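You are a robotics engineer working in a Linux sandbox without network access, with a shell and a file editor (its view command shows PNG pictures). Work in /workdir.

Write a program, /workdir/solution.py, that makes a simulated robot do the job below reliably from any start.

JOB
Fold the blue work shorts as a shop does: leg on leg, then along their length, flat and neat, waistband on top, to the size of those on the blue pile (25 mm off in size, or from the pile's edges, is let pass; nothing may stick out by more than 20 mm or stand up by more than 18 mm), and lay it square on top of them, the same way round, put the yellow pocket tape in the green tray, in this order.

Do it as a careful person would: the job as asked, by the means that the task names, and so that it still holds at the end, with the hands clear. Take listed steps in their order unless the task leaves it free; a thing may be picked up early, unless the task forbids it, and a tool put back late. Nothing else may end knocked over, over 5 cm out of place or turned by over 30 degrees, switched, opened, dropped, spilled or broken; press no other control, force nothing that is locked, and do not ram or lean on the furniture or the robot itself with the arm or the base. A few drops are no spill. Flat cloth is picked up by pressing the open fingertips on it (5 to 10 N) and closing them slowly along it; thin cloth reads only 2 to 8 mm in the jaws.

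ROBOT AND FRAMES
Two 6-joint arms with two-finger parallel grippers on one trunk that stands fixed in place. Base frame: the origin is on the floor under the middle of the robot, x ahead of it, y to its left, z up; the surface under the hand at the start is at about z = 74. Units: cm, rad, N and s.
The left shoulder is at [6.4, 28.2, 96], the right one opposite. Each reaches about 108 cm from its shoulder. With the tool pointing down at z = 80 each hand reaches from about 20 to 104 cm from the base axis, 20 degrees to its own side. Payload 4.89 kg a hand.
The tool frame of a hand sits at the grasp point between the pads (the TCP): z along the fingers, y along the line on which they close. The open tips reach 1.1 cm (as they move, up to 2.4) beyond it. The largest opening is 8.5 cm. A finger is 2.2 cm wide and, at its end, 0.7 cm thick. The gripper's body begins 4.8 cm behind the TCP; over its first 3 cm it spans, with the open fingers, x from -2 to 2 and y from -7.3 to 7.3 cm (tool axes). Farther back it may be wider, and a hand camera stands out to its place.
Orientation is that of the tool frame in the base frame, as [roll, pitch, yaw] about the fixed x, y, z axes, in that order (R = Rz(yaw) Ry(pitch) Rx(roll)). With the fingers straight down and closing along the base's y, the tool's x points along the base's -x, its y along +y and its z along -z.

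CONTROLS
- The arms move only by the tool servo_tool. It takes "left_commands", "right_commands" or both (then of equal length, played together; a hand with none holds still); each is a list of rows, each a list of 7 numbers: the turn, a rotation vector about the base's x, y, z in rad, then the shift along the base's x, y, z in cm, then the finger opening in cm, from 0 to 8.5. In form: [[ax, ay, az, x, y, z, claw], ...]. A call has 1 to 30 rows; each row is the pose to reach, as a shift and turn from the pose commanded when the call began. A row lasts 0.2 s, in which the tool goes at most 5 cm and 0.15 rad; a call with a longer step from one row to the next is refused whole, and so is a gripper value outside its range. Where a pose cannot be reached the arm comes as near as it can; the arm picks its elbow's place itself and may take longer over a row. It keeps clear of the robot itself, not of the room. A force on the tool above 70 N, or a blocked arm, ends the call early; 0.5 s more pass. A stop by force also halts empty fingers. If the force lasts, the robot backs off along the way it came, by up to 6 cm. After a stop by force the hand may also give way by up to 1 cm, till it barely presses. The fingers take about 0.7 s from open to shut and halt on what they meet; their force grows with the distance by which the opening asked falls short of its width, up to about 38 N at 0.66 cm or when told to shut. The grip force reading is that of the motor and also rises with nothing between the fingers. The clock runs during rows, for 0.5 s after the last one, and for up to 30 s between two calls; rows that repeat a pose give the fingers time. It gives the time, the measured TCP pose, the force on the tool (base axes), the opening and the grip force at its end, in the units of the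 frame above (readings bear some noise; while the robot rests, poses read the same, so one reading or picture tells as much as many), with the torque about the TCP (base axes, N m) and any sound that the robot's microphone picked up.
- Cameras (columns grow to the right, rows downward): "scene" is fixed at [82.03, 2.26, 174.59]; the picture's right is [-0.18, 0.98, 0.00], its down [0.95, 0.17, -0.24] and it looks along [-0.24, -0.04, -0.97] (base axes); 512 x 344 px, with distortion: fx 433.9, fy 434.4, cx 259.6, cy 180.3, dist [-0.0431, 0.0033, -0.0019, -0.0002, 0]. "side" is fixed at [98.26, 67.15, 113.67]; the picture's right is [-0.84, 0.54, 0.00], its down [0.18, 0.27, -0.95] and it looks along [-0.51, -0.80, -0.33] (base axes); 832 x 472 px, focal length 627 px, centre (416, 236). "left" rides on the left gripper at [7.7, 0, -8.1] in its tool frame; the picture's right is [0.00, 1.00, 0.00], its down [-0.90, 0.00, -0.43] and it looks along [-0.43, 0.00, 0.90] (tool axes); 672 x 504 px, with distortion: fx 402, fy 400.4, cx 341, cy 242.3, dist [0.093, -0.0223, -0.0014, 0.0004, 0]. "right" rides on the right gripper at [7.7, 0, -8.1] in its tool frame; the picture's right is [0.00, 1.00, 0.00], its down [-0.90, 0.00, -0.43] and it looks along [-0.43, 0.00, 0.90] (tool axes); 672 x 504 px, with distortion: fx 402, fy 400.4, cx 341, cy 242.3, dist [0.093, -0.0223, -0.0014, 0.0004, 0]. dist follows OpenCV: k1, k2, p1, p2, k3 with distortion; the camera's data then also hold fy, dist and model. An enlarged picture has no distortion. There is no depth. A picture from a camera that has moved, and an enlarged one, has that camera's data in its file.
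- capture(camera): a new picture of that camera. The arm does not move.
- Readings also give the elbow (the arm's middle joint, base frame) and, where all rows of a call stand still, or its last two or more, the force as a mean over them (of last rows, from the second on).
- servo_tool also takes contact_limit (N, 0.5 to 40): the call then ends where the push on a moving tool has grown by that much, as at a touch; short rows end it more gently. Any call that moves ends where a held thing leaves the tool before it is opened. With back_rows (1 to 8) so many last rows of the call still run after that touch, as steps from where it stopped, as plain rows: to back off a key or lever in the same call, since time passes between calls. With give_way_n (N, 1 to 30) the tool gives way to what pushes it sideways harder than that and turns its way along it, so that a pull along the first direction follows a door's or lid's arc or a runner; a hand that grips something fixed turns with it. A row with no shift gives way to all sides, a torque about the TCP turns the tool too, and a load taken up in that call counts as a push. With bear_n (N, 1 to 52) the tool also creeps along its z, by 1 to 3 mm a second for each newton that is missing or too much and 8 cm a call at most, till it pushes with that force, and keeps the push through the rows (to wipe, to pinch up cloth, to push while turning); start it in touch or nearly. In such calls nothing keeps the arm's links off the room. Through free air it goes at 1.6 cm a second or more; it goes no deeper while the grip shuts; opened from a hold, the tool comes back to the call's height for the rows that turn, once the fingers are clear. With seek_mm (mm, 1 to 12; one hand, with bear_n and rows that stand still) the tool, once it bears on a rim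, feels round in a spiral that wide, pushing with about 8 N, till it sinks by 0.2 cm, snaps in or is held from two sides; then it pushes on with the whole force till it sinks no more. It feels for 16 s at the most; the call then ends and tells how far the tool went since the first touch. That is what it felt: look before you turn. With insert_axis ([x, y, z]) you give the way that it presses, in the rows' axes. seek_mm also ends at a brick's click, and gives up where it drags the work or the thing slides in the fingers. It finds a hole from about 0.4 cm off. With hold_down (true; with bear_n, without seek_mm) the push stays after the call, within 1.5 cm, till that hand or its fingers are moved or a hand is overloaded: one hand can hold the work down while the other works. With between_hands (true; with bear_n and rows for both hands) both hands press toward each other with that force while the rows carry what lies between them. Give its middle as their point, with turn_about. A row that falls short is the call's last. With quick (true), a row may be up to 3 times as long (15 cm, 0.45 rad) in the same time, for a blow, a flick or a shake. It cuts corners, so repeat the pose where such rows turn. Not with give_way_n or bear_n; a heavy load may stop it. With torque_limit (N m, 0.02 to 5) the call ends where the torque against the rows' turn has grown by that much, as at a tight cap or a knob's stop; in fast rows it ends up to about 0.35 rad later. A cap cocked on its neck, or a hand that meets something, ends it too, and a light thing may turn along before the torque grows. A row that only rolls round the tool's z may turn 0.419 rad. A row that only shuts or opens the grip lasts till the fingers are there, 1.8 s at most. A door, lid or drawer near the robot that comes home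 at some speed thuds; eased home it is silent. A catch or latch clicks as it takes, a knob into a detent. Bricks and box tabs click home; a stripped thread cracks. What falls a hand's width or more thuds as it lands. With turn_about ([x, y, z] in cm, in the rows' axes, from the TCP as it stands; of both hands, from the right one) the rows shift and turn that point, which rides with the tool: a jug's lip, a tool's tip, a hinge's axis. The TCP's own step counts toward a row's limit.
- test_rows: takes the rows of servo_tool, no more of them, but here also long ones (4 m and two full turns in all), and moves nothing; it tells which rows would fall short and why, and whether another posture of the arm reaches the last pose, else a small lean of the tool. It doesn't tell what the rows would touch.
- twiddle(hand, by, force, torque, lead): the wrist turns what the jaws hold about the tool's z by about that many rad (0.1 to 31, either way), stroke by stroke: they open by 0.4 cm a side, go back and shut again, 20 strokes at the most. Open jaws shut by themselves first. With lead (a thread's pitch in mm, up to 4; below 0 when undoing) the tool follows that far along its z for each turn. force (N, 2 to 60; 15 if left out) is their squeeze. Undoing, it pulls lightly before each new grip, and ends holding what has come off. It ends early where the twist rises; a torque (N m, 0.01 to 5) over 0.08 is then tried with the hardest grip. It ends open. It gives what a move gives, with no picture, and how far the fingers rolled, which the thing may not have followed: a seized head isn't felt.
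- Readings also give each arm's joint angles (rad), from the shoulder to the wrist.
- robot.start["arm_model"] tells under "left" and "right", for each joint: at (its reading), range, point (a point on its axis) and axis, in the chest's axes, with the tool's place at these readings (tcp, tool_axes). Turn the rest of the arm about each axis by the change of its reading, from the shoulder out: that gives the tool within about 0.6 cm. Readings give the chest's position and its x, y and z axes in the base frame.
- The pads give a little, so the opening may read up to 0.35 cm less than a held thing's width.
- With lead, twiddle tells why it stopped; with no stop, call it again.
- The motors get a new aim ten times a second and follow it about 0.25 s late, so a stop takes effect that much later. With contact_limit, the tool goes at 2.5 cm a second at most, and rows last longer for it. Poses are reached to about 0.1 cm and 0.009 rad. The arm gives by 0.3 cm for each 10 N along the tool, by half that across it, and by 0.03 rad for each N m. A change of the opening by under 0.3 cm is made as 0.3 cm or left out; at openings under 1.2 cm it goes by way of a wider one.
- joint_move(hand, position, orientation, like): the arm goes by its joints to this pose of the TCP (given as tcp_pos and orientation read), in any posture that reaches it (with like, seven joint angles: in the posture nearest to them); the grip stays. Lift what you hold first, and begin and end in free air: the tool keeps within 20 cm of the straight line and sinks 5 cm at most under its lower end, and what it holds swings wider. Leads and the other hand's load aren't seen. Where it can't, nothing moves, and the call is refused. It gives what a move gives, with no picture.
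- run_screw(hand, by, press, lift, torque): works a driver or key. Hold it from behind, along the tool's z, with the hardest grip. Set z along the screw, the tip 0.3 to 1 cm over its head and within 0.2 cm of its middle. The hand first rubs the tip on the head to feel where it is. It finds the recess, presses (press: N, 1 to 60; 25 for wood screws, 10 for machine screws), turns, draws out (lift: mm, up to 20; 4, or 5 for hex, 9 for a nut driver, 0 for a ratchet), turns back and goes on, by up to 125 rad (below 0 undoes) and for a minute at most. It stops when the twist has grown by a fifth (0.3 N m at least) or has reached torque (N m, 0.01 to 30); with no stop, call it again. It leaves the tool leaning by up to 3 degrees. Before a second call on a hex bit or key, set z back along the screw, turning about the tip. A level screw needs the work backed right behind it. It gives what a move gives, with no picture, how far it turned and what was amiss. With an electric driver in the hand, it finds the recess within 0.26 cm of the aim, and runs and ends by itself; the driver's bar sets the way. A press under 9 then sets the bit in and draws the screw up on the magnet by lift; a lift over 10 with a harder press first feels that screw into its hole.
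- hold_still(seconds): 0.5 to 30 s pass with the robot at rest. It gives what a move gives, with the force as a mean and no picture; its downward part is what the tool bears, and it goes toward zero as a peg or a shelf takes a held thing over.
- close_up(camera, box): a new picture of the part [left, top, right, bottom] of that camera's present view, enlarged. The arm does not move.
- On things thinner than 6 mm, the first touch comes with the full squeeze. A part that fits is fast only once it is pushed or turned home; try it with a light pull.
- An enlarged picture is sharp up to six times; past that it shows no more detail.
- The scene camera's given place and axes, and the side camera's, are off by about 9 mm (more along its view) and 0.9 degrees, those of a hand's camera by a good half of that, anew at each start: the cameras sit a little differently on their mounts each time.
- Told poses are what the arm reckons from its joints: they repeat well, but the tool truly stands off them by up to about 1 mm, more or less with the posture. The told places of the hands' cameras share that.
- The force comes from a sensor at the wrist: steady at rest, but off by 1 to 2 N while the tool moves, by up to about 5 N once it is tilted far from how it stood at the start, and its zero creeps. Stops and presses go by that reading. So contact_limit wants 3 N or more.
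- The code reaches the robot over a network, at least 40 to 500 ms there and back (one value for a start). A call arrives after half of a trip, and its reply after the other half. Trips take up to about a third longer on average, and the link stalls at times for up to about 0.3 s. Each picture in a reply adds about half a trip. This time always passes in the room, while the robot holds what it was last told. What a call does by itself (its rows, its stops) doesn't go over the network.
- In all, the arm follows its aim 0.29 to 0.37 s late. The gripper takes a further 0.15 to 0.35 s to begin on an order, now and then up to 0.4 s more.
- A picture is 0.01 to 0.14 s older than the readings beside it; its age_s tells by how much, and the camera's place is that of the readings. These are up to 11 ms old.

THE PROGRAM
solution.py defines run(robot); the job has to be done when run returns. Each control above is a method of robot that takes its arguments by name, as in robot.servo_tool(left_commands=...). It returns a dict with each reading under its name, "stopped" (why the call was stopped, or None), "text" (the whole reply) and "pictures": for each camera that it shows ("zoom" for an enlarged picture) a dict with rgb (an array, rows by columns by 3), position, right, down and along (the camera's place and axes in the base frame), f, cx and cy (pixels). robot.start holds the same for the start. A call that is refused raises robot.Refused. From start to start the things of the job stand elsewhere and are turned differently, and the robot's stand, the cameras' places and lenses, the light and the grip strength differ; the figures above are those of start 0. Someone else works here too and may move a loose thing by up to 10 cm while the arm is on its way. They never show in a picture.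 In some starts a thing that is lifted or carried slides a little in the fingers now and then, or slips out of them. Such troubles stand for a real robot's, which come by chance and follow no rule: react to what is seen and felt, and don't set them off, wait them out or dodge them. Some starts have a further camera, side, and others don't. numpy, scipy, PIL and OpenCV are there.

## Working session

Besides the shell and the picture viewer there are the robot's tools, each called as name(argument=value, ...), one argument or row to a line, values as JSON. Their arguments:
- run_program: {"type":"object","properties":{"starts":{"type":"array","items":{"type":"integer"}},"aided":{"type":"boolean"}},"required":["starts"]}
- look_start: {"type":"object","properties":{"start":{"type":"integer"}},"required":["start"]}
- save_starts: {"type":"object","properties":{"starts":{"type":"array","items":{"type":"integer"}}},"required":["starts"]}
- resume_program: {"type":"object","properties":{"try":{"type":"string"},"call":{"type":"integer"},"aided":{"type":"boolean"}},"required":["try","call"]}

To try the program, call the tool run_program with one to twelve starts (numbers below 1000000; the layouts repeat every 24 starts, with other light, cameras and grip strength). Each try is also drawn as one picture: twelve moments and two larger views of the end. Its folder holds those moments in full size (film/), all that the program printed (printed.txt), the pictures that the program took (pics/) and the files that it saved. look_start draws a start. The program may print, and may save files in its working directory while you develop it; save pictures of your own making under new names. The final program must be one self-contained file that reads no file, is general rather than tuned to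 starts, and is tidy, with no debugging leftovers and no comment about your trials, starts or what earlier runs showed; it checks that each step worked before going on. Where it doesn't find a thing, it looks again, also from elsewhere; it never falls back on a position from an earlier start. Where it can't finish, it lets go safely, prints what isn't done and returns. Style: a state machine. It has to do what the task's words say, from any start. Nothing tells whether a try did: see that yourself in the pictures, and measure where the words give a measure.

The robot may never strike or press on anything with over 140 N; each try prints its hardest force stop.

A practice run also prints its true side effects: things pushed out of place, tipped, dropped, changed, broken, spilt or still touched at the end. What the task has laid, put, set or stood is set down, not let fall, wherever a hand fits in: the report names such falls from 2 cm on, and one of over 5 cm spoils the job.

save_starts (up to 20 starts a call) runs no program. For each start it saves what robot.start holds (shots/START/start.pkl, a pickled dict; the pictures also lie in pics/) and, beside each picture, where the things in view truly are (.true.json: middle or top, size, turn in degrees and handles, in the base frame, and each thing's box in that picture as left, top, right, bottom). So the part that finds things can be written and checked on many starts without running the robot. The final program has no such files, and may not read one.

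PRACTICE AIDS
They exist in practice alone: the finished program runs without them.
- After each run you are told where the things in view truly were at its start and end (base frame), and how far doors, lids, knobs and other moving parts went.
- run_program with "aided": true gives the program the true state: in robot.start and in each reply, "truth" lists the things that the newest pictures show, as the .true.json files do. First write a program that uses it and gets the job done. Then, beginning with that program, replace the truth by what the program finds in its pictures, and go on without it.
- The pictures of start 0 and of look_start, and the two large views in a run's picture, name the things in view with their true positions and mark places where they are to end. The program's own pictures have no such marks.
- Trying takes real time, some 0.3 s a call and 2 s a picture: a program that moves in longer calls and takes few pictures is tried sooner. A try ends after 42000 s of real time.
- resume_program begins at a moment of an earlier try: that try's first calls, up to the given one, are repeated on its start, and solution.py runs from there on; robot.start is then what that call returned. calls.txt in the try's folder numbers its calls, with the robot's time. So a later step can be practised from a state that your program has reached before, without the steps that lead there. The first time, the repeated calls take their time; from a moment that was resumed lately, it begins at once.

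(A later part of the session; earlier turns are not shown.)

View /workdir/dev/m1.png

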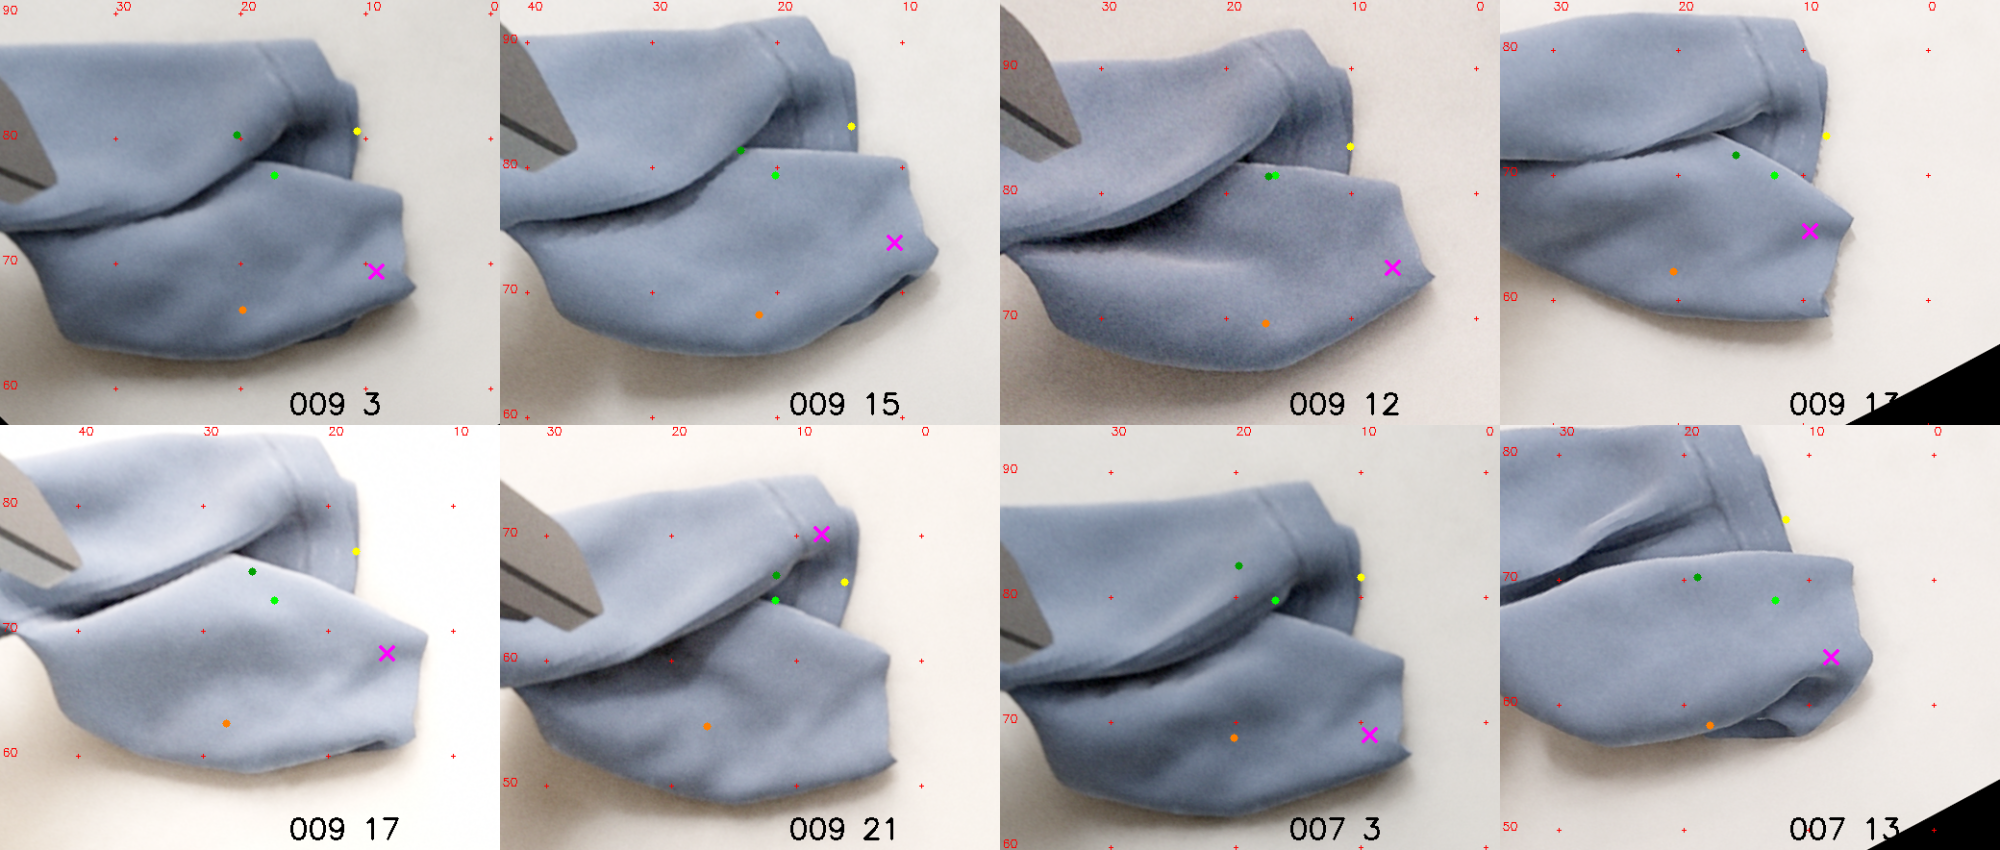

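```bash
cd /workdir/dev; wc -l *.py; cat core.py
```

```text
   564 core.py
   480 core_e4.py
    36 dbg.py
    14 e1.py
    38 e2.py
     7 e3.py
   123 e4.py
   144 e5.py
    17 e6.py
    18 geo.py
    25 kin.py
    60 lib0.py
   140 mock.py
    15 mont.py
    59 off.py
    19 r1.py
    15 r2.py
    10 r3.py
    14 r4.py
   316 skills.py
   208 skills_e4.py
    21 t1.py
    32 t2.py
    13 v1.py
    19 v2.py
    17 v3.py
  2424 total
from collections import namedtuple
from itertools import product

import cv2
import numpy as np
from scipy.ndimage import map_coordinates
from scipy.optimize import least_squares
from scipy.spatial.transform import Rotation

HANDS = ("left", "right")
TABLE_Z = 74.0
UP = np.array([0.0, 0.0, 1.0])
DOWN = np.diag([-1.0, 1.0, -1.0])
WIDE = 8.5
FINGERTIP = 2.4

WAIST, BAND, RISE, HIP, LENGTH = 37.6, 4.0, 28.7, 27.3, 46.5
HALF_SHORTS = np.array([(0.0, 0.0), (0.0, WAIST / 2), (-27.0, HIP), (-LENGTH, 29.7), (-LENGTH, 5.5), (-RISE, 0.0)])
PILE_SIZE = np.array([27.8, 31.7])
PILE_TOP = TABLE_Z + 3.2
PILE_OUTLINE = np.array([(0.1, -0.4), (26.8, 0.0), (26.8, 19.0), (23.0, 19.0), (19.3, 21.2), (19.4, 28.8),
                         (18.0, 28.9), (17.9, 30.4), (4.0, 29.0), (0.1, 27.3)])


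# ---------------------------------------------------------------- geometry

def unit(v):
    v = np.asarray(v, float)
    return v / max(np.linalg.norm(v), 1e-9)


def dist(a, b):
    return float(np.linalg.norm(np.asarray(a, float) - b))


def mix(a, b, share):
    return a + share * (b - a)


def heading(v):
    return float(np.degrees(np.arctan2(v[1], v[0])))


def direction(degrees):
    return np.array([np.cos(np.radians(degrees)), np.sin(np.radians(degrees))])


def left_of(v):
    return np.array([-v[1], v[0]])


def wrap(degrees, period=360.0):
    return (degrees + period / 2) % period - period / 2


def at(xy, z):
    return np.array([xy[0], xy[1], z], float)


def turn(axis, degrees):
    return Rotation.from_rotvec(unit(axis) * np.radians(degrees)).as_matrix()


def tool(yaw, tilt=0.0, towards=None):
    """Fingers down and turned by yaw, then their tips swung by tilt towards a heading."""
    axis = at(-left_of(direction(yaw if towards is None else towards)), 0.0)
    return turn(axis, tilt) @ turn(UP, yaw) @ DOWN


class Arm:
    """Closed-form reach and link positions of one arm."""

    OFFSET, UPPER, FORE, WRIST, TOOL = 13.3, 42.5, 39.2, 10.0, 24.2

    def __init__(self, start, hand):
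        self.side = 1.0 if hand == "left" else -1.0
        self.base = np.add(start["arm_model"][hand]["point"][0], start["chest position"])

    def azimuth(self, pos):
        d = np.asarray(pos[:2], float) - self.base[:2]
        return heading(d) + self.side * np.degrees(np.arcsin(self.OFFSET / max(np.linalg.norm(d), 14.0)))

    def wrist(self, pos, rot):
        centre = pos - self.TOOL * rot[:, 2]
        normal = at(left_of(direction(self.azimuth(centre))), 0.0)
        axis = unit(np.cross(rot[:, 2], normal))
        return centre, normal, axis, centre - self.WRIST * axis + self.side * self.OFFSET * normal

    def reaches(self, pos, rot, spare=1.5):
        _, normal, axis, wrist = self.wrist(pos, rot)
        return (17.0 < dist(wrist, self.base) < self.UPPER + self.FORE - spare
                and abs(normal @ rot[:, 2]) < 0.9 and axis @ rot[:, 0] < 0.9)

    def leaning(self, tip, rot):
        """The pose with the shut fingertips at tip, swung outward from rot as little as the reach asks."""
        axis = at(-left_of(direction(self.azimuth(tip))), 0.0)
        for tilt in np.arange(0.0, 100.0, 2.5):
            leaned = turn(axis, tilt) @ rot
            if leaned[2, 2] < 0.2 and self.reaches(tip - FINGERTIP * leaned[:, 2], leaned):
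                return Pose(tip - FINGERTIP * leaned[:, 2], leaned)
        return None

    def spheres(self, pos, rot):
        """Centres and radii of balls that cover the arm and its hand."""
        centre, normal, axis, wrist = self.wrist(pos, rot)
        line, span = unit(wrist - self.base), dist(wrist, self.base)
        along = (self.UPPER ** 2 - self.FORE ** 2 + span ** 2) / (2 * span)
        elbow = self.base + along * line + np.sqrt(max(self.UPPER ** 2 - along ** 2, 0)) * np.cross(line, normal)
        inward = -self.side * self.OFFSET * normal
        links = [(self.base + inward, elbow + inward, 7.5), (elbow + inward, elbow, 7.5), (elbow, wrist, 6.5),
                 (wrist, wrist + inward, 6.5), (wrist + inward - 3 * axis, centre, 6.5),
                 (centre - 3 * rot[:, 2], pos - 12 * rot[:, 2], 6.0),
                 (pos + rot @ [0, -5, -7], pos + rot @ [0, 5, -7], 4.0),
                 (pos + rot @ [0, -4, -1], pos + rot @ [0, 4, -1], 3.0),
                 (pos + rot @ [4, 0, -12], pos + rot @ [8, 0, -9], 4.0)]
        parts = [np.linspace([*a, r], [*b, r], int(dist(a, b) / 3) + 2) for a, b, r in links]
        return np.vstack(parts)


# ---------------------------------------------------------------- motion

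class Trouble(Exception):
    """A step did not go as planned; the state machine decides how to go on."""


class Pose(namedtuple("Pose", "pos rot grip", defaults=(None, None, None))):

    @property
    def tip(self):
        return self.pos + FINGERTIP * self.rot[:, 2]


class Move:
    """Rows of 0.2 s for one or both hands, put together leg by leg and then played."""

    def __init__(self, body):
        self.body = body
        self.rows = [dict(body.aim)]
        self.hands = set()

    def end(self, hand):
        return self.rows[-1][hand]

    def to(self, goals, step=4.5, rows=1, smooth=False):
        """A straight leg to the goals; what a goal leaves out stays as it is."""
        legs = {}
        for hand, goal in goals.items():
            start = self.end(hand)
            shift = np.zeros(3) if goal.pos is None else goal.pos - start.pos
            spin = np.zeros(3) if goal.rot is None else Rotation.from_matrix(goal.rot @ start.rot.T).as_rotvec()
            legs[hand] = start, shift, spin, 0.0 if goal.grip is None else goal.grip - start.grip
            rows = max(rows, np.linalg.norm(shift) / step, np.linalg.norm(spin) / (0.03 * max(step, 4.5)))
        count = int(np.ceil(rows * (1.5 if smooth else 1.0) - 1e-6))
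        for s in np.arange(1, count + 1) / count:
            s = s * s * (3 - 2 * s) if smooth else s
            self.rows.append({**self.rows[-1], **{
                hand: Pose(start.pos + s * shift, Rotation.from_rotvec(s * spin).as_matrix() @ start.rot, start.grip + s * widen)
                for hand, (start, shift, spin, widen) in legs.items()}})
        self.hands.update(goals)
        return self

    def shift(self, hands, by, grip=None, **pace):
        return self.to({h: Pose(self.end(h).pos + by, None, grip) for h in hands}, **pace)

    def wait(self, rows):
        """Creeps upward, as rows that stand still would each wait for the fingers."""
        return self.shift(self.hands, 0.05 * rows * UP, rows=rows)

    def play(self, **options):
        """Returns why the robot stopped early, or None."""
        body = self.body
        for first in range(1, len(self.rows), 30):
            part, commands, quick = self.rows[first:first + 30], {}, False
            for hand in self.hands:
                base = body.aim[hand]
                rows = [[*Rotation.from_matrix(row[hand].rot @ base.rot.T).as_rotvec(), *(row[hand].pos - base.pos),
                         np.clip(row[hand].grip, 0.0, WIDE)] for row in part]
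                steps = np.diff([[0.0] * 7] + rows, axis=0)
                quick |= bool(np.linalg.norm(steps[:, 3:6], axis=1).max() > 4.98
                              or np.linalg.norm(steps[:, :3], axis=1).max() > 0.149)
                commands[hand + "_commands"] = np.round(rows, 4).tolist()
            body.state = body.robot.servo_tool(**commands, **options, **({"quick": True} if quick else {}))
            for hand in self.hands:
                body.aim[hand] = Pose(body.pos(hand), body.rot(hand), part[-1][hand].grip)
            if body.state["stopped"]:
                return body.state["stopped"]
            if any(dist(body.pos(h), part[-1][h].pos) > 2.5 or dist(body.rot(h), part[-1][h].rot) > 0.12 for h in self.hands):
                return "an arm fell short"
        return None


class Body:
    """The robot's two hands: where they are, and what they see."""

    CAMERA = np.array([7.7, 0.0, -8.1])
    SIGHT = 15.5

    def __init__(self, robot):
        self.robot = robot
        self.state = robot.start
        self.arm = {h: Arm(robot.start, h) for h in HANDS}
        self.aim = {h: Pose(self.pos(h), self.rot(h), WIDE if self.opening(h) > 1.6 else 0.0) for h in HANDS}

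    def pos(self, hand):
        return np.array(self.state[hand + "_tcp_pos"], float)

    def rot(self, hand):
        return Rotation.from_euler("xyz", self.state[hand + "_orientation"]).as_matrix()

    def opening(self, hand):
        return self.state[hand + "_opening"]

    def move(self):
        return Move(self)

    def gap(self, poses):
        """The least distance between the two arms."""
        a, b = (self.arm[h].spheres(poses[h].pos, poses[h].rot) for h in HANDS)
        return float((np.linalg.norm(a[:, None, :3] - b[:, :3], axis=2) - a[:, None, 3] - b[:, 3]).min())

    def viewpoint(self, hand, target, distance, yaw=None, least=0.0):
        """The most upright pose from which the camera sees a place on the table clear of the fingers."""
        arm = self.arm[hand]
        azimuth = arm.azimuth(target)
        side = at(left_of(direction(azimuth if yaw is None else yaw)), 0.0)
        for slant in np.radians(np.arange(least, 70.0, 4.0)):
            sight = at(np.sin(slant) * direction(azimuth), -np.cos(slant))
            y = unit(side - (side @ sight) * sight)
            z = turn(y, self.SIGHT) @ sight
            rot = np.column_stack([np.cross(y, z), y, z])
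            pos = at(target, TABLE_Z) - distance * sight - rot @ self.CAMERA
            if arm.reaches(pos, rot):
                return Pose(pos, rot, WIDE)
        raise Trouble("no view of that place")

    def capture(self, camera):
        """A picture, with the parts that the robot itself hides marked."""
        pic = dict(self.robot.capture(camera=camera)["pictures"][camera])
        pic["hidden"] = robot_mask(pic, camera, {h: (self.arm[h], self.pos(h), self.rot(h), self.opening(h)) for h in HANDS})
        return pic


# ---------------------------------------------------------------- pictures

def project(pic, points):
    d = np.asarray(points, np.float32) - np.float32(pic["position"])
    depth = d @ np.float32(pic["along"])
    safe = np.maximum(depth, 0.5)
    x, y = d @ np.float32(pic["right"]) / safe, d @ np.float32(pic["down"]) / safe
    k1, k2, p1, p2, _ = pic.get("dist", np.zeros(5))
    r2 = np.minimum(x * x + y * y, 1.5)
    gain = 1 + r2 * (k1 + r2 * k2)
    u = pic["cx"] + pic["f"] * (x * gain + 2 * p1 * x * y + p2 * (r2 + 2 * x * x))
    v = pic["cy"] + pic.get("fy", pic["f"]) * (y * gain + 2 * p2 * x * y + p1 * (r2 + 2 * y * y))
    return np.stack([u, v], -1).astype(np.float32), depth


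def robot_mask(pic, camera, hands):
    mask = np.zeros(pic["rgb"].shape[:2], np.uint8)
    for hand, (arm, pos, rot, opening) in hands.items():
        if hand == camera:
            for side in (-1, 1):
                inner = opening / 2 - 0.25
                finger = [(x, side * y, z) for x in (-1.4, 1.4) for y, z in
                          ((inner, 2.5 - 0.017 * opening ** 2), (inner + 1.5, 2.5 - 0.017 * opening ** 2),
                           (inner + 3.6, -3.5), (inner - 0.6, -5.0), (inner + 3.6, -5.0))]
                pixels, _ = project(pic, pos + np.array(finger) @ rot.T)
                cv2.fillConvexPoly(mask, cv2.convexHull(pixels.astype(np.int32)), 1)
        else:
            balls = arm.spheres(pos, rot)
            for pixel, depth, radius in zip(*project(pic, balls[:, :3]), balls[:, 3]):
                if depth > 8.0:
                    cv2.circle(mask, (int(pixel[0]), int(pixel[1])), int(1.15 * pic["f"] * radius / depth), 1, -1)
    return mask.astype(bool)


class Grid:
    """Square cells over the table's plane: columns run along x, rows along y."""

    CELL = 0.25
    ORIGIN = np.array([5.0, -80.0])
    SHAPE = (660, 540)
    XY = ORIGIN + CELL * np.dstack(np.meshgrid(np.arange(SHAPE[1]), np.arange(SHAPE[0])))

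    @classmethod
    def cells(cls, xy):
        return np.round((np.asarray(xy) - cls.ORIGIN) / cls.CELL).astype(np.int32)

    @classmethod
    def fill(cls, polygon):
        return cv2.fillPoly(np.zeros(cls.SHAPE, np.uint8), [cls.cells(polygon)], 1).astype(bool)

    @classmethod
    def read(cls, image, xy):
        c = cls.cells(xy)
        return image[np.clip(c[..., 1], 0, cls.SHAPE[0] - 1), np.clip(c[..., 0], 0, cls.SHAPE[1] - 1)]

    @classmethod
    def sample(cls, image, xy):
        return map_coordinates(image, ((np.asarray(xy) - cls.ORIGIN) / cls.CELL).T[::-1], order=1, mode="nearest").T

    @classmethod
    def morph(cls, mask, operation, radius):
        size = 2 * int(round(radius / cls.CELL)) + 1
        disc = cv2.getStructuringElement(cv2.MORPH_ELLIPSE, (size, size))
        return cv2.morphologyEx(mask.astype(np.uint8), operation, disc).astype(bool)

    @classmethod
    def depth(cls, mask):
        """How far each cell lies inside the mask."""
        return cls.CELL * cv2.distanceTransform(mask.astype(np.uint8), cv2.DIST_L2, 5)

    @classmethod
    def outside(cls, mask):
        """A function that gives how far points lie outside the mask; inside, it is below zero."""
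        field = cls.depth(~mask) - cls.depth(mask)
        return lambda xy: cls.sample(field, xy)

    @classmethod
    def area(cls, mask):
        return float(mask.sum()) * cls.CELL ** 2

    @classmethod
    def blobs(cls, mask, least):
        """Connected parts of at least that area, the largest first, with their holes filled."""
        found, _ = cv2.findContours(mask.astype(np.uint8), cv2.RETR_EXTERNAL, cv2.CHAIN_APPROX_SIMPLE)
        found = sorted((c for c in found if cv2.contourArea(c) * cls.CELL ** 2 >= least), key=cv2.contourArea, reverse=True)
        return [cv2.fillPoly(np.zeros(cls.SHAPE, np.uint8), [c], 1).astype(bool) for c in found]

    @classmethod
    def outline(cls, mask):
        found, _ = cv2.findContours(mask.astype(np.uint8), cv2.RETR_EXTERNAL, cv2.CHAIN_APPROX_NONE)
        return cls.ORIGIN + cls.CELL * max(found, key=cv2.contourArea)[:, 0]


class TopView:
    """A picture laid onto a level plane, with its colours taken relative to the table's."""

    def __init__(self, pic, z=TABLE_Z, table=None):
        pixels, depth = project(pic, np.dstack([Grid.XY, np.full(Grid.SHAPE, z)]))
        self.eye = np.asarray(pic["position"], float)
        self.rgb = cv2.remap(pic["rgb"], pixels, None, cv2.INTER_LINEAR)
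        free = np.uint8(~pic["hidden"])
        free[:2] = free[-2:] = free[:, :2] = free[:, -2:] = 0
        self.seen = cv2.remap(free, pixels, None, cv2.INTER_NEAREST).astype(bool) & (depth > 1.0)
        colour = np.log(cv2.GaussianBlur(self.rgb.astype(np.float32), (0, 0), 0.8) + 3.0)
        where = self.seen if table is None else self.seen & table
        samples = colour[where][::7] if where.sum() > 700 else colour.reshape(-1, 3)[::7]
        warm = 2 * samples[:, 0] - samples[:, 2]
        white = np.median(samples[warm >= np.percentile(warm, 85)], axis=0)
        colour -= white
        self.light = colour[..., 0]
        self.green = colour[..., 1] - colour[..., 0]
        self.blue = colour[..., 2] - colour[..., 0]
        grey = np.log(cv2.GaussianBlur(pic["rgb"].astype(np.float32).sum(2), (0, 0), 0.7) + 10.0)
        self.grey = cv2.GaussianBlur(cv2.remap(grey, pixels, None, cv2.INTER_LINEAR), (0, 0), 0.8)

    def trace(self, start, end, stray):
        """Follows the dark line that runs about from start to end; gives its points and how plain each is."""
        across = left_of(unit(end - start))
        strip = (np.linspace(start, end, int(dist(start, end) / 0.5) + 1)[:, None]
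                 + np.arange(-stray - 0.25, stray + 0.26, 0.25)[:, None] * across)
        gain = np.clip((np.diff(Grid.sample(self.grey, strip), 2, axis=1) - 0.012) / 0.02, 0.0, 1.5)
        gain *= Grid.read(self.seen, strip[:, 1:-1])
        total, steps = gain[0], []
        for row in gain[1:]:
            ways = np.array([np.r_[-np.inf, total[:-1]] - 0.3, total, np.r_[total[1:], -np.inf] - 0.3])
            total = ways.max(0) + row
            steps.append(ways.argmax(0) - 1)
        path = [int(total.argmax())]
        for step in steps[::-1]:
            path.insert(0, path[0] + step[path[0]])
        index = np.arange(len(gain))
        return strip[index, np.add(path, 1)], np.minimum(gain[index, path], 1.0)

    def table(self):
        return self.seen & (self.light > -0.42) & (np.abs(self.blue) < 0.12) & (np.abs(self.green) < 0.07)

    def cloth(self):
        return (self.seen & (self.blue - 0.2 * self.light > 0.3) & (self.blue > -0.1) & (self.light < -0.3)
                & (self.green < 0.72 * self.blue + 0.08))

    def yellow(self):
        return self.seen & (self.blue < -0.55) & (self.green < 0.1) & (self.green > -0.4) & (self.light > -0.9)

    def tray(self):
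        return self.seen & (self.green > 0.4) & (self.green - self.blue > 0.3)


def cloth_in(views):
    """Cells that some view shows as cloth and none as bare table."""
    return np.any([v.cloth() for v in views], axis=0) & ~np.any([v.table() for v in views], axis=0)


def best_span(values):
    """First and last index of the run with the largest sum."""
    total = np.r_[0.0, np.cumsum(values)]
    last = int(np.argmax(total - np.minimum.accumulate(total)))
    return int(np.argmin(total[:last + 1])), last


class Table:
    """The rectangle of the table top; inward points from its near edge to its far edge."""

    def __init__(self, views):
        votes = np.zeros(Grid.SHAPE, np.float32)
        for v in views:
            plain = v.table()
            votes += np.where(plain, np.clip(1.4 + 5 * v.light, -0.3, 1), np.where(v.cloth() | v.tray(), -0.05, -1.0)) * v.seen
        votes = np.clip(votes, -1, 1) - 0.02
        parts = Grid.blobs(Grid.morph(votes > 0.5, cv2.MORPH_OPEN, 1.5), 1500.0)
        if not parts:
            raise Trouble("the table is not in view")
        (cx, cy), (w, h), angle = cv2.minAreaRect(Grid.outline(parts[0]).astype(np.float32))
        angle += 90.0 if w > h else 0.0
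        angle += 180.0 if direction(angle) @ (cx, cy) < 0 else 0.0
        fits = [self.fit(votes, np.array([cx, cy]), angle + change) for change in np.arange(-6.0, 6.1, 1.0)]
        _, self.yaw, self.middle, self.half = max(fits, key=lambda f: f[0])
        self.yaw = wrap(self.yaw)
        self.inward = direction(self.yaw)
        self.across = left_of(self.inward)
        self.mask = self.clearance(Grid.XY) > 0.0

    @staticmethod
    def fit(votes, middle, yaw):
        steps = np.arange(-80.0, 80.0, 0.5)
        axes = np.array([direction(yaw), left_of(direction(yaw))])
        cut = Grid.read(votes, middle + steps[:, None, None] * axes[0] + steps[None, :, None] * axes[1])
        rows, cols = (130, 190), (90, 230)
        for _ in range(3):
            rows = best_span(cut[:, cols[0]:cols[1]].sum(1))
            cols = best_span(cut[rows[0]:rows[1]].sum(0))
        spans = np.array([rows, cols]) * 0.5 - 80.25
        return cut[rows[0]:rows[1], cols[0]:cols[1]].sum(), yaw, middle + spans.mean(1) @ axes, np.diff(spans)[:, 0] / 2

    def clearance(self, xy):
        """How far a point lies inside the nearest edge."""
        d = np.asarray(xy) - self.middle
        return np.minimum(self.half[0] - np.abs(d @ self.inward), self.half[1] - np.abs(d @ self.across))


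def inward_at(mask, point, radius=5.0):
    inside = Grid.XY[mask]
    return unit(inside[np.linalg.norm(inside - point, axis=1) < radius].mean(0) - point)


def corners(mask, radius=4.0):
    """Convex corners of an outline, the sharpest first, as (tip, inward direction, opening angle)."""
    size = 2 * int(radius / Grid.CELL) + 1
    disc = cv2.getStructuringElement(cv2.MORPH_ELLIPSE, (size, size)).astype(np.float32)
    line = Grid.outline(mask)
    angle = 360.0 * Grid.read(cv2.filter2D(mask.astype(np.float32), -1, disc / disc.sum()), line)
    found = []
    for k in np.argsort(angle):
        if angle[k] > 150.0:
            break
        if all(dist(line[k], tip) > 1.5 * radius for tip, _, _ in found):
            found.append((line[k], inward_at(mask, line[k]), float(angle[k])))
    return found


def find_tape(pic, table):
    """The middle of the tape, if all of it is in the picture."""
    view = TopView(pic, TABLE_Z + 2.6, table.mask)
    parts = Grid.blobs(Grid.morph(view.yellow() & (table.clearance(Grid.XY) > -2.0), cv2.MORPH_CLOSE, 0.5), 8.0)
    if not parts or Grid.area(parts[0]) > 50.0 or not view.seen[Grid.morph(parts[0], cv2.MORPH_DILATE, 0.5)].all():
        return None
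    label = parts[0] & (view.light < -0.7) & (view.blue > -0.3)
    return Grid.XY[label if Grid.area(label) > 2.0 else parts[0]].mean(0)


def find_tray(pic, table):
    """Middle of the tray and the heading of its long side."""
    view = TopView(pic, TABLE_Z + 1.9, table.mask)
    parts = Grid.blobs(Grid.morph(view.tray() & (table.clearance(Grid.XY) > -2.0), cv2.MORPH_CLOSE, 0.5), 70.0)
    if not parts or not view.seen[Grid.morph(parts[0], cv2.MORPH_DILATE, 0.5)].all():
        return None
    middle, (w, h), angle = cv2.minAreaRect(Grid.outline(parts[0]).astype(np.float32))
    return np.array(middle), angle + (90.0 if h > w else 0.0)


class Frame:
    """Axes of shorts that lie on the table: a runs along their length, b to the right of it."""

    def __init__(self, origin, yaw):
        self.origin, self.yaw = np.asarray(origin, float), yaw
        self.a = direction(yaw)
        self.b = -left_of(self.a)

    def place(self, ab):
        return self.origin + np.asarray(ab, float) @ np.array([self.a, self.b])

    def local(self, xy):
        return (np.asarray(xy) - self.origin) @ np.array([self.a, self.b]).T


def patch(a_range, b_range, count=8):
    return np.array([(a, b) for a in np.linspace(*a_range, count) for b in np.linspace(*b_range, count)])


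def along_outline(polygon, spacing=1.0):
    ends = zip(polygon, np.roll(polygon, -1, axis=0))
    return np.vstack([np.linspace(p, q, int(dist(p, q) / spacing) + 1, endpoint=False) for p, q in ends])


def find_pile(views, table):
    """The pile's frame, from the corner where its fold meets its straight side."""
    cloth = Grid.morph(cloth_in(views) & (table.clearance(Grid.XY) > -2.0), cv2.MORPH_CLOSE, 0.5)
    votes = (cloth.astype(np.float32) - (np.any([v.table() for v in views], axis=0) & ~cloth))[::4, ::4]
    middle, best = PILE_SIZE / 2, (-np.inf,)
    for yaw in range(0, 360, 6):
        shape = np.round(Frame((25, 25), yaw).place(PILE_OUTLINE - middle) * 16).astype(np.int32)
        inside = cv2.fillPoly(np.zeros((51, 51), np.uint8), [shape], 1, shift=4)
        ring = cv2.dilate(inside, np.ones((5, 5), np.uint8)) - inside
        score = cv2.filter2D(votes, -1, (inside / inside.sum() - ring / ring.sum()).astype(np.float32) / 2)
        cell = np.unravel_index(np.argmax(score), score.shape)
        best = max(best, (score[cell], yaw, *Grid.XY[::4, ::4][cell]))
    if best[0] < 0.7:
        return None
    outside, rim = Grid.outside(cloth), along_outline(PILE_OUTLINE) - middle
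    fit = least_squares(lambda p: outside(Frame(p[1:], p[0]).place(rim)), best[1:], loss="cauchy", f_scale=0.5, diff_step=1e-3).x
    return Frame(Frame(fit[1:], fit[0]).place(-middle), wrap(fit[0]))


def edge_along(mask, start, way, most):
    """How far one goes from start before leaving the mask."""
    steps = np.arange(0.0, most, 0.1)
    inside = Grid.read(mask, start + steps[:, None] * way)
    return most if inside.all() else float(steps[np.argmin(inside)])


def find_waist(views, mask):
    """The two corners of a waistband that lies stretched out, and the frame at its middle."""
    outside, found = Grid.outside(mask), corners(mask, 2.5)
    best = (0.0, None)
    for left in found:
        for right in found:
            width = dist(left[0], right[0])
            if not WAIST - 8.0 < width < WAIST + 3.0:
                continue
            frame = Frame((left[0] + right[0]) / 2, heading(left[0] - right[0]) - 90.0)
            across = np.linspace(-0.42, 0.42, 15) * width
            if (outside(frame.place([(-3.5, b) for b in across])).max() > 0.0
                    or outside(frame.place([(3.5, b) for b in across])).min() < 0.0):
                continue
            band = max(v.trace(*frame.place([(-4.5, across[0]), (-4.5, across[-1])]), 2.25)[1].mean() for v in views)
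            seam = max(v.trace(*frame.place([(-6.5, 0.0), (-22.0, 0.0)]), 4.0)[1].mean() for v in views)
            score = band + 0.5 * seam - 0.02 * abs(width - WAIST)
            if band > 0.6 and score > best[0]:
                best = (score, (left, right, frame), band, seam)
    return best


def find_seat(view, mask, guess):
    """The frame at the middle of the waist's edge, along the centre seam, and the distance to the crotch."""
    points, plain = view.trace(*guess.place([(-7.0, 0.0), (-RISE + 2.0, 0.0)]), 5.0)
    if plain.mean() < 0.6:
        return None
    local = guess.local(points)
    slope, offset = np.polyfit(local[:, 0], local[:, 1], 1, w=plain)
    frame = Frame(guess.place((0.0, offset)), guess.yaw - np.degrees(np.arctan(slope)))
    middle = frame.place((-14.0, 0.0))
    ahead, behind = edge_along(mask, middle, frame.a, 20.0), edge_along(mask, middle, -frame.a, 22.0)
    return Frame(middle + ahead * frame.a, frame.yaw), ahead + behind, plain.mean()
```

```bash
cd /workdir/dev; cat skills.py
```

```text
# ---------------------------------------------------------------- skills

Pinch = namedtuple("Pinch", "cost yaw pose")


class Worker:
    """What the robot knows of the table, and the handling steps that the job is made of."""

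    REACH = 99.0
    CLEAR_Z = TABLE_Z + 14.0
    PINCH_OPENING = 4.5
    TAPE_Z = TABLE_Z + 2.5
    NEAREST = 34.0

    def __init__(self, robot):
        self.body = Body(robot)
        self.arm = self.body.arm
        self.table = self.pile = self.tray = self.tape = self.shorts = None
        self.twist = {}

    # -- moving about

    def above(self, hand, pose, height):
        """The pose raised, and drawn in as far as the reach asks."""
        pos = pose.pos + height * UP
        inward = at(unit((self.arm[hand].base - pos)[:2]), 0.0)
        for _ in range(12):
            if not self.arm[hand].reaches(pos, pose.rot):
                pos = pos + inward
        return pose._replace(pos=pos)

    def travel(self, goals, move=None):
        move = move or self.body.move()
        low = {h: self.above(h, move.end(h), self.CLEAR_Z - move.end(h).pos[2]) for h in goals
               if move.end(h).pos[2] < self.CLEAR_Z - 2.0}
        return (move.to(low, step=6.0) if low else move).to(goals, step=10.0)

    def aside(self, hand):
        return Pose(np.array([44.0, 46.0 * self.arm[hand].side, 116.0]), DOWN, WIDE)

    def run_move(self, move, **options):
        stopped = move.play(**options)
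        if stopped:
            raise Trouble(stopped)

    # -- looking

    def look(self, goals, move=None):
        self.run_move(self.travel(goals, move).wait(1))
        return [self.body.capture(hand) for hand in goals]

    def look_over(self, centre, move=None, distance=62.0):
        return self.look({h: self.body.viewpoint(h, centre + (0.0, 15.0 * self.arm[h].side), distance, 0.0) for h in HANDS}, move)

    def views(self, pics, height):
        return [TopView(pic, TABLE_Z + height, self.table.mask) for pic in pics]

    def find_shorts(self, pics):
        pile = Grid.morph(Grid.fill(self.pile.place(PILE_OUTLINE)), cv2.MORPH_DILATE, 2.0)
        cloth = cloth_in(self.views(pics, 0.7)) & (self.table.clearance(Grid.XY) > -0.5) & ~pile
        parts = Grid.blobs(Grid.morph(Grid.morph(cloth, cv2.MORPH_CLOSE, 0.5), cv2.MORPH_OPEN, 0.5), 100.0)
        if not parts:
            raise Trouble("the shorts are not in view")
        self.shorts = parts[0]
        return self.shorts

    def things(self, tape=True):
        """Where the pile, the tray and the tape lie."""
        tray = Frame(*self.tray).place([(-7.0, -4.3), (7.0, -4.3), (7.0, 4.3), (-7.0, 4.3)])
        mask = Grid.fill(self.pile.place(PILE_OUTLINE)) | Grid.fill(tray)
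        return mask | (np.linalg.norm(Grid.XY - self.tape, axis=2) < 3.5) if tape else mask

    def survey_table(self):
        pics = []
        for x, z, tilt in ((46.0, 128.0, -12.0), (58.0, 134.0, 18.0)):
            pics += self.look({h: Pose(np.array([x, 27.0 * self.arm[h].side, z]), tool(0.0, tilt), WIDE) for h in HANDS})
        self.table = self.table or Table([TopView(pic) for pic in pics])
        self.pile = find_pile(self.views(pics, 2.6), self.table)
        self.tray = next(filter(None, (find_tray(pic, self.table) for pic in pics[::-1])), None)
        self.tape = next((t for t in (find_tape(pic, self.table) for pic in pics) if t is not None), None)
        return pics

    # -- the tape

    def tape_pose(self, hand, xy, yaw, z):
        pos = at(xy, z)
        azimuth = self.arm[hand].azimuth(pos)
        yaw = azimuth + wrap(yaw - azimuth, 180.0)
        return next((Pose(pos, rot) for rot in (tool(yaw, tilt) for tilt in range(0, 31, 5)) if self.arm[hand].reaches(pos, rot)), None)

    def take_tape(self, hand, yaw):
        pic, = self.look({hand: self.body.viewpoint(hand, self.tape, 32.0)})
        found = find_tape(pic, self.table)
        if found is None:
            raise Trouble("the tape is not where it was")
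        self.tape = found
        pose = self.tape_pose(hand, self.tape, yaw, self.TAPE_Z)
        self.run_move(self.travel({hand: self.above(hand, pose, 9.0)}).to({hand: self.above(hand, pose, 3.0)}, step=3.0))
        self.run_move(self.body.move().to({hand: pose}, step=1.0), contact_limit=10.0)
        self.run_move(self.body.move().to({hand: Pose(grip=3.8)}))
        if not 4.2 < self.body.opening(hand) < 6.6:
            raise Trouble("the tape is not in the fingers")

    def parking_place(self):
        """Free table within both hands' reach, as far to the pile's side as can be."""
        places = Grid.XY[::2, ::2].reshape(-1, 2)
        fit = (self.table.clearance(places) > 5.0) & (Grid.outside(self.things(tape=False))(places) > 7.0)
        fit &= Grid.outside(self.shorts)(places) > 8.0
        for hand in HANDS:
            fit &= np.linalg.norm(places - self.arm[hand].base[:2], axis=1) < 89.0
        fit &= (places - self.tray[0]) @ self.table.across > 0.0
        if not fit.any():
            raise Trouble("there is no place to put the tape aside")
        return places[fit][np.argmin(places[fit] @ (self.table.across + 0.5 * self.table.inward))]

    def carry_tape(self, hand, target, yaw):
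        """Carries the tape low along the near edge, rising only over what is in the way."""
        start = self.body.pos(hand)[:2]
        bend = start + ((target - start) @ self.table.inward) * self.table.inward
        bend = bend + 0.25 * (target - bend)
        bend = bend if self.table.clearance(bend) > 4.0 else (start + target) / 2
        route = np.vstack([np.linspace(p, q, int(dist(p, q) / 4.0) + 2)[1:] for p, q in ((start, bend), (bend, target))])
        near = Grid.outside(self.things(tape=False) | self.shorts)(route)
        move = self.body.move().shift([hand], 1.4 * UP)
        for xy, room in zip(route, near):
            move.to({hand: self.tape_pose(hand, xy, yaw, self.TAPE_Z + np.clip(8.5 - room, 1.4, 11.0))}, step=6.0)
        return move

    # -- cloth

    def pinch_options(self, hand, xy, yaw, slack=0, height=0.0, opening=PINCH_OPENING, spread=(0,)):
        """Open fingertips pressed on the cloth at xy, closing across the heading yaw or nearly so."""
        arm, options = self.arm[hand], []
        azimuth, reach = arm.azimuth(xy), FINGERTIP - 0.017 * opening ** 2
        for change, first in product(range(-slack, slack + 1, 15), spread):
            turned = azimuth + wrap(yaw + change - azimuth, 180.0)
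            for tilt in range(first, 51, 5):
                sin, cos = np.sin(np.radians(tilt)), np.cos(np.radians(tilt))
                pose = Pose(at(xy - (reach - 1.0) * sin * direction(turned), TABLE_Z + height + 0.3 + reach * cos + 0.9 * abs(sin)),
                            tool(turned, tilt), opening)
                if arm.reaches(pose.pos, pose.rot):
                    options.append(Pinch(abs(tilt) + 0.4 * abs(change), turned, pose))
                    break
        return sorted(options, key=lambda option: option.cost)

    def pinch_at(self, *where, **manner):
        return next(iter(self.pinch_options(*where, **manner)), None)

    def pinch_pair(self, places, yaw, **manner):
        """The most upright pinches at two places that leave room between the arms."""
        options = [self.pinch_options(h, places[h], yaw, spread=(-20, -10, 0, 10, 20), **manner) for h in HANDS]
        rated = [(left.cost + right.cost + 8.0 * max(-self.body.gap({"left": left.pose, "right": right.pose}), 0.0),
                  {"left": left, "right": right}) for left, right in product(*options)]
        if not rated:
            raise Trouble("the cloth is out of reach")
        return min(rated, key=lambda r: r[0])[1]

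    def pinch(self, pinches, move=None, lift=7.0, ease=0.0):
        """Pinches the cloth up; tells whether every hand got some."""
        poses = {h: p.pose for h, p in pinches.items()}
        move = self.travel({h: self.above(h, p, 11.0) for h, p in poses.items()}, move)
        move.to({h: self.above(h, p, 2.5) for h, p in poses.items()}, step=4.3).to(poses, rows=2).to(poses)
        move.shift(poses, 0.2 * UP, grip=0.0, rows=4).shift(poses, 0.2 * UP, rows=4)
        middle = np.mean([p.pos for p in poses.values()], axis=0)
        move.to({h: self.above(h, Pose(p.pos + ease * unit(middle - p.pos), p.rot, 0.0), lift) for h, p in poses.items()}, step=2.5)
        self.run_move(move)
        self.note_twist(pinches)
        return all(self.holds(hand) for hand in poses)

    def note_twist(self, pinches):
        line = heading(self.tips()["left"] - self.tips()["right"])
        self.twist.update({h: p.yaw - line for h, p in pinches.items()})

    def tips(self):
        return {h: Pose(self.body.pos(h), self.body.rot(h)).tip for h in HANDS}

    def span(self):
        return dist(*self.tips().values())

    def holds(self, hand):
        return self.body.aim[hand].grip == 0.0 and self.body.opening(hand) > 0.09

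    def check_holds(self):
        if not all(self.holds(hand) for hand in HANDS):
            raise Trouble("the cloth slipped out")

    def let_go(self, move, hands, opening=5.5):
        """Opens, rising by as much as a slanted hand's lower finger sinks."""
        move.to({h: Pose(move.end(h).pos + (0.1 + opening / 2 * abs(move.end(h).rot[2, 1])) * UP, None, opening) for h in hands}, rows=2)
        return move.shift(hands, 0.15 * UP, rows=3)

    def held_at(self, hand, tip, yaw, tilt=0.0, towards=None, lean=np.eye(3)):
        """The pose of a hand that holds cloth, turned with it as far as the wrist allows."""
        azimuth = self.arm[hand].azimuth(tip)
        yaw = azimuth + np.clip(wrap(yaw - azimuth), -145.0, 145.0)
        return self.arm[hand].leaning(tip, lean @ tool(yaw, tilt, azimuth if towards is None else towards))

    def pair(self, tips, tilt=0.0, towards=None):
        """Both hands holding cloth with their fingertips there, or None where one cannot reach."""
        line, found = tips["left"] - tips["right"], None
        if abs(unit(line)[2]) > 0.02:
            tilt, towards = np.degrees(np.arcsin(unit(line)[2])), heading(line)
        for apart in range(0, 31, 6):
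            poses = {h: self.held_at(h, tips[h], heading(line) + self.twist[h], tilt, towards,
                                     turn(np.cross(UP, line), self.arm[h].side * apart)) for h in HANDS}
            if not all(poses.values()):
                break
            found = poses
            if self.body.gap(poses) > -1.5:
                break
        return found

    def lift(self, move, height, step=4.5):
        """Raises both hands' fingertips straight up."""
        return move.to({h: self.arm[h].leaning(move.end(h).tip + height * UP, move.end(h).rot) or self.above(h, move.end(h), height)
                        for h in HANDS}, step=step)

    def abreast(self, frame, ahead, span, height):
        return {h: at(frame.place((ahead, -self.arm[h].side * span / 2)), TABLE_Z + height) for h in HANDS}

    def carry(self, move, goals, step=5.0):
        """Takes both hands to the goals with an easy start and stop, keeping the cloth between them taut."""
        starts = {h: move.end(h) for h in HANDS}
        spins = {h: Rotation.from_matrix(goals[h].rot @ starts[h].rot.T).as_rotvec() for h in HANDS}
        middles = [(p["left"].tip + p["right"].tip) / 2 for p in (starts, goals)]
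        lines = [p["left"].tip - p["right"].tip for p in (starts, goals)]
        rows = max(max(dist(starts[h].tip, goals[h].tip) / step, np.linalg.norm(spins[h]) / (0.035 * step)) for h in HANDS)
        for s in np.linspace(0.0, 1.0, int(1.5 * rows) + 3)[1:-1]:
            s = s * s * (3 - 2 * s)
            half = unit(mix(*lines, s)) * mix(*np.linalg.norm(lines, axis=1), s) / 2
            poses = {h: self.arm[h].leaning(mix(*middles, s) + self.arm[h].side * half,
                                            Rotation.from_rotvec(s * spins[h]).as_matrix() @ starts[h].rot) for h in HANDS}
            if all(poses.values()):
                move.to(poses, step=12.0)
        return move.to(goals, step=12.0)

    def drape_path(self, ends, drag, depth, run, tilt=0.0, towards=None, hover=2.0):
        """Poses that lay hanging cloth down by drawing it along the heading drag, till the fingertips are at ends."""
        way = at(direction(drag), 0.0)
        lead = {h: ends[h] @ way - min(end @ way for end in ends.values()) for h in HANDS}
        most, path = max(lead.values()), []
        for left in np.linspace(1.0, 0.0, int(np.hypot(depth + most, run + most) / 4.6) + 2):
            rise = {h: max(left * (depth + most) - most + lead[h], 0.0) for h in HANDS}
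            path.append(self.pair({h: ends[h] + (rise[h] + hover) * UP - (rise[h] + left * (run - depth)) * way for h in HANDS}, tilt, towards))
        return path + [self.pair(ends, tilt, towards)]

    def longest_drape(self, ends, drag, depth, run, **manner):
        """The path with the longest run that the arms can make."""
        for run in np.arange(run, 0.0, -2.0):
            path = self.drape_path(ends, drag, depth, run, **manner)
            if all(path) and all(pose.tip[0] > self.NEAREST for pose in path[0].values()) and min(map(self.body.gap, path[::3])) > -3.5:
                return path, run
        raise Trouble("the arms cannot lay the cloth there")

    def follow(self, move, path):
        for poses in path:
            move.to(poses, step=7.0)
        return move

    def best_frame(self, yaws, lies, sweeps, reaches, liking):
        """The frame in which the cloth stays on the table, passes clear of things and is within reach."""
        origins = Grid.XY[::8, ::8].reshape(-1, 2)
        origins = origins[(self.table.clearance(origins) > 2.0) & (origins[:, 0] < 106.0)]
        things, pile = Grid.morph(self.things(), cv2.MORPH_DILATE, 2.5), Grid.fill(self.pile.place(PILE_OUTLINE))
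        off = (self.table.clearance(Grid.XY) < 1.0) + 2.0 * things
        things = things * np.where(Grid.morph(pile, cv2.MORPH_DILATE, 2.6), 0.1, 1.0)
        best = (np.inf,)
        for yaw in yaws:
            frame = Frame((0.0, 0.0), yaw)
            cost = liking(origins, yaw) + 400.0 * Grid.read(things, origins[:, None] + frame.place(sweeps)).mean(1)
            for points, weight in lies:
                cost += weight * Grid.read(off, origins[:, None] + frame.place(points)).mean(1)
            for hand, point, limit in reaches:
                over = np.linalg.norm(origins + frame.place(point) - self.arm[hand].base[:2], axis=1) - limit
                cost += 0.25 * np.maximum(over + 10.0, 0.0) + 3.0 * np.maximum(over, 0.0)
            best = min(best, (cost.min(), yaw, *origins[np.argmin(cost)]))
        return Frame(best[2:], best[1]), best[0]

    def plan_lay(self, span, width, depth):
        """The frame, at the middle of the held edge, in which cloth of that size is best laid out."""
        mids = Grid.XY[::8, ::8].reshape(-1, 2)
        mids = mids[(self.table.clearance(mids) > 3.0) & (mids[:, 0] < self.REACH)]
        harm = (self.table.clearance(Grid.XY) < 1.0) + 3.0 * Grid.morph(self.things(), cv2.MORPH_DILATE, 3.0)
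        shape = np.array([(u * depth, v * (span + u * (width - span))) for u in np.linspace(0, 1, 7) for v in np.linspace(-0.55, 0.55, 11)])
        best = (np.inf,)
        for yaw in self.table.yaw + np.arange(-45.0, 76.0, 15.0):
            frame = Frame((0.0, 0.0), yaw)
            cost = 150.0 * Grid.read(harm, mids[:, None] + frame.place(shape)).mean(1) + 0.05 * abs(yaw)
            cost += 0.3 * np.maximum(44.0 - mids[:, 0], 0.0) + 0.05 * np.abs(mids[:, 1])
            for hand in HANDS:
                end = mids - self.arm[hand].side * span / 2 * frame.b
                cost += 3.0 * np.maximum(3.5 - self.table.clearance(end), 0.0)
                cost += 0.6 * np.maximum(np.linalg.norm(end + (depth + 3.0) * frame.a - self.arm[hand].base[:2], axis=1) - self.REACH, 0.0)
                cost += 3.0 * np.maximum(np.linalg.norm(end - self.arm[hand].base[:2], axis=1) - self.REACH + 6.0, 0.0)
            best = min(best, (cost.min(), yaw, *mids[np.argmin(cost)]))
        return Frame(best[2:], best[1])

    def farthest(self, frame, span, height, most):
        return next((ahead for ahead in np.arange(most, -20.0, -1.0) if self.pair(self.abreast(frame, ahead + 2.0, span, height))), 0.0)

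    def tighten(self, most):
        """Draws the hands apart till the cloth is taut; returns the span."""
        tips = self.tips()
        half = unit(tips["left"] - tips["right"]) * (most - self.span()) / 2
        self.body.move().to({h: Pose(self.body.pos(h) + self.arm[h].side * half) for h in HANDS}, step=1.0).play(contact_limit=4.0)
        self.check_holds()
        return self.span()

    def lay(self, frame, span, height):
        """Swings the hanging cloth out and draws it back onto the table."""
        far = self.farthest(frame, span, height, height + 5.0)
        move = self.body.move().to(self.pair(self.abreast(frame, far, span, height), 25.0), step=7.5)
        move.to(self.pair(self.abreast(frame, 3.0, span, 3.1)), step=5.5)
        return move.to(self.pair(self.abreast(frame, 0.0, span, 0.7)), rows=2)
```

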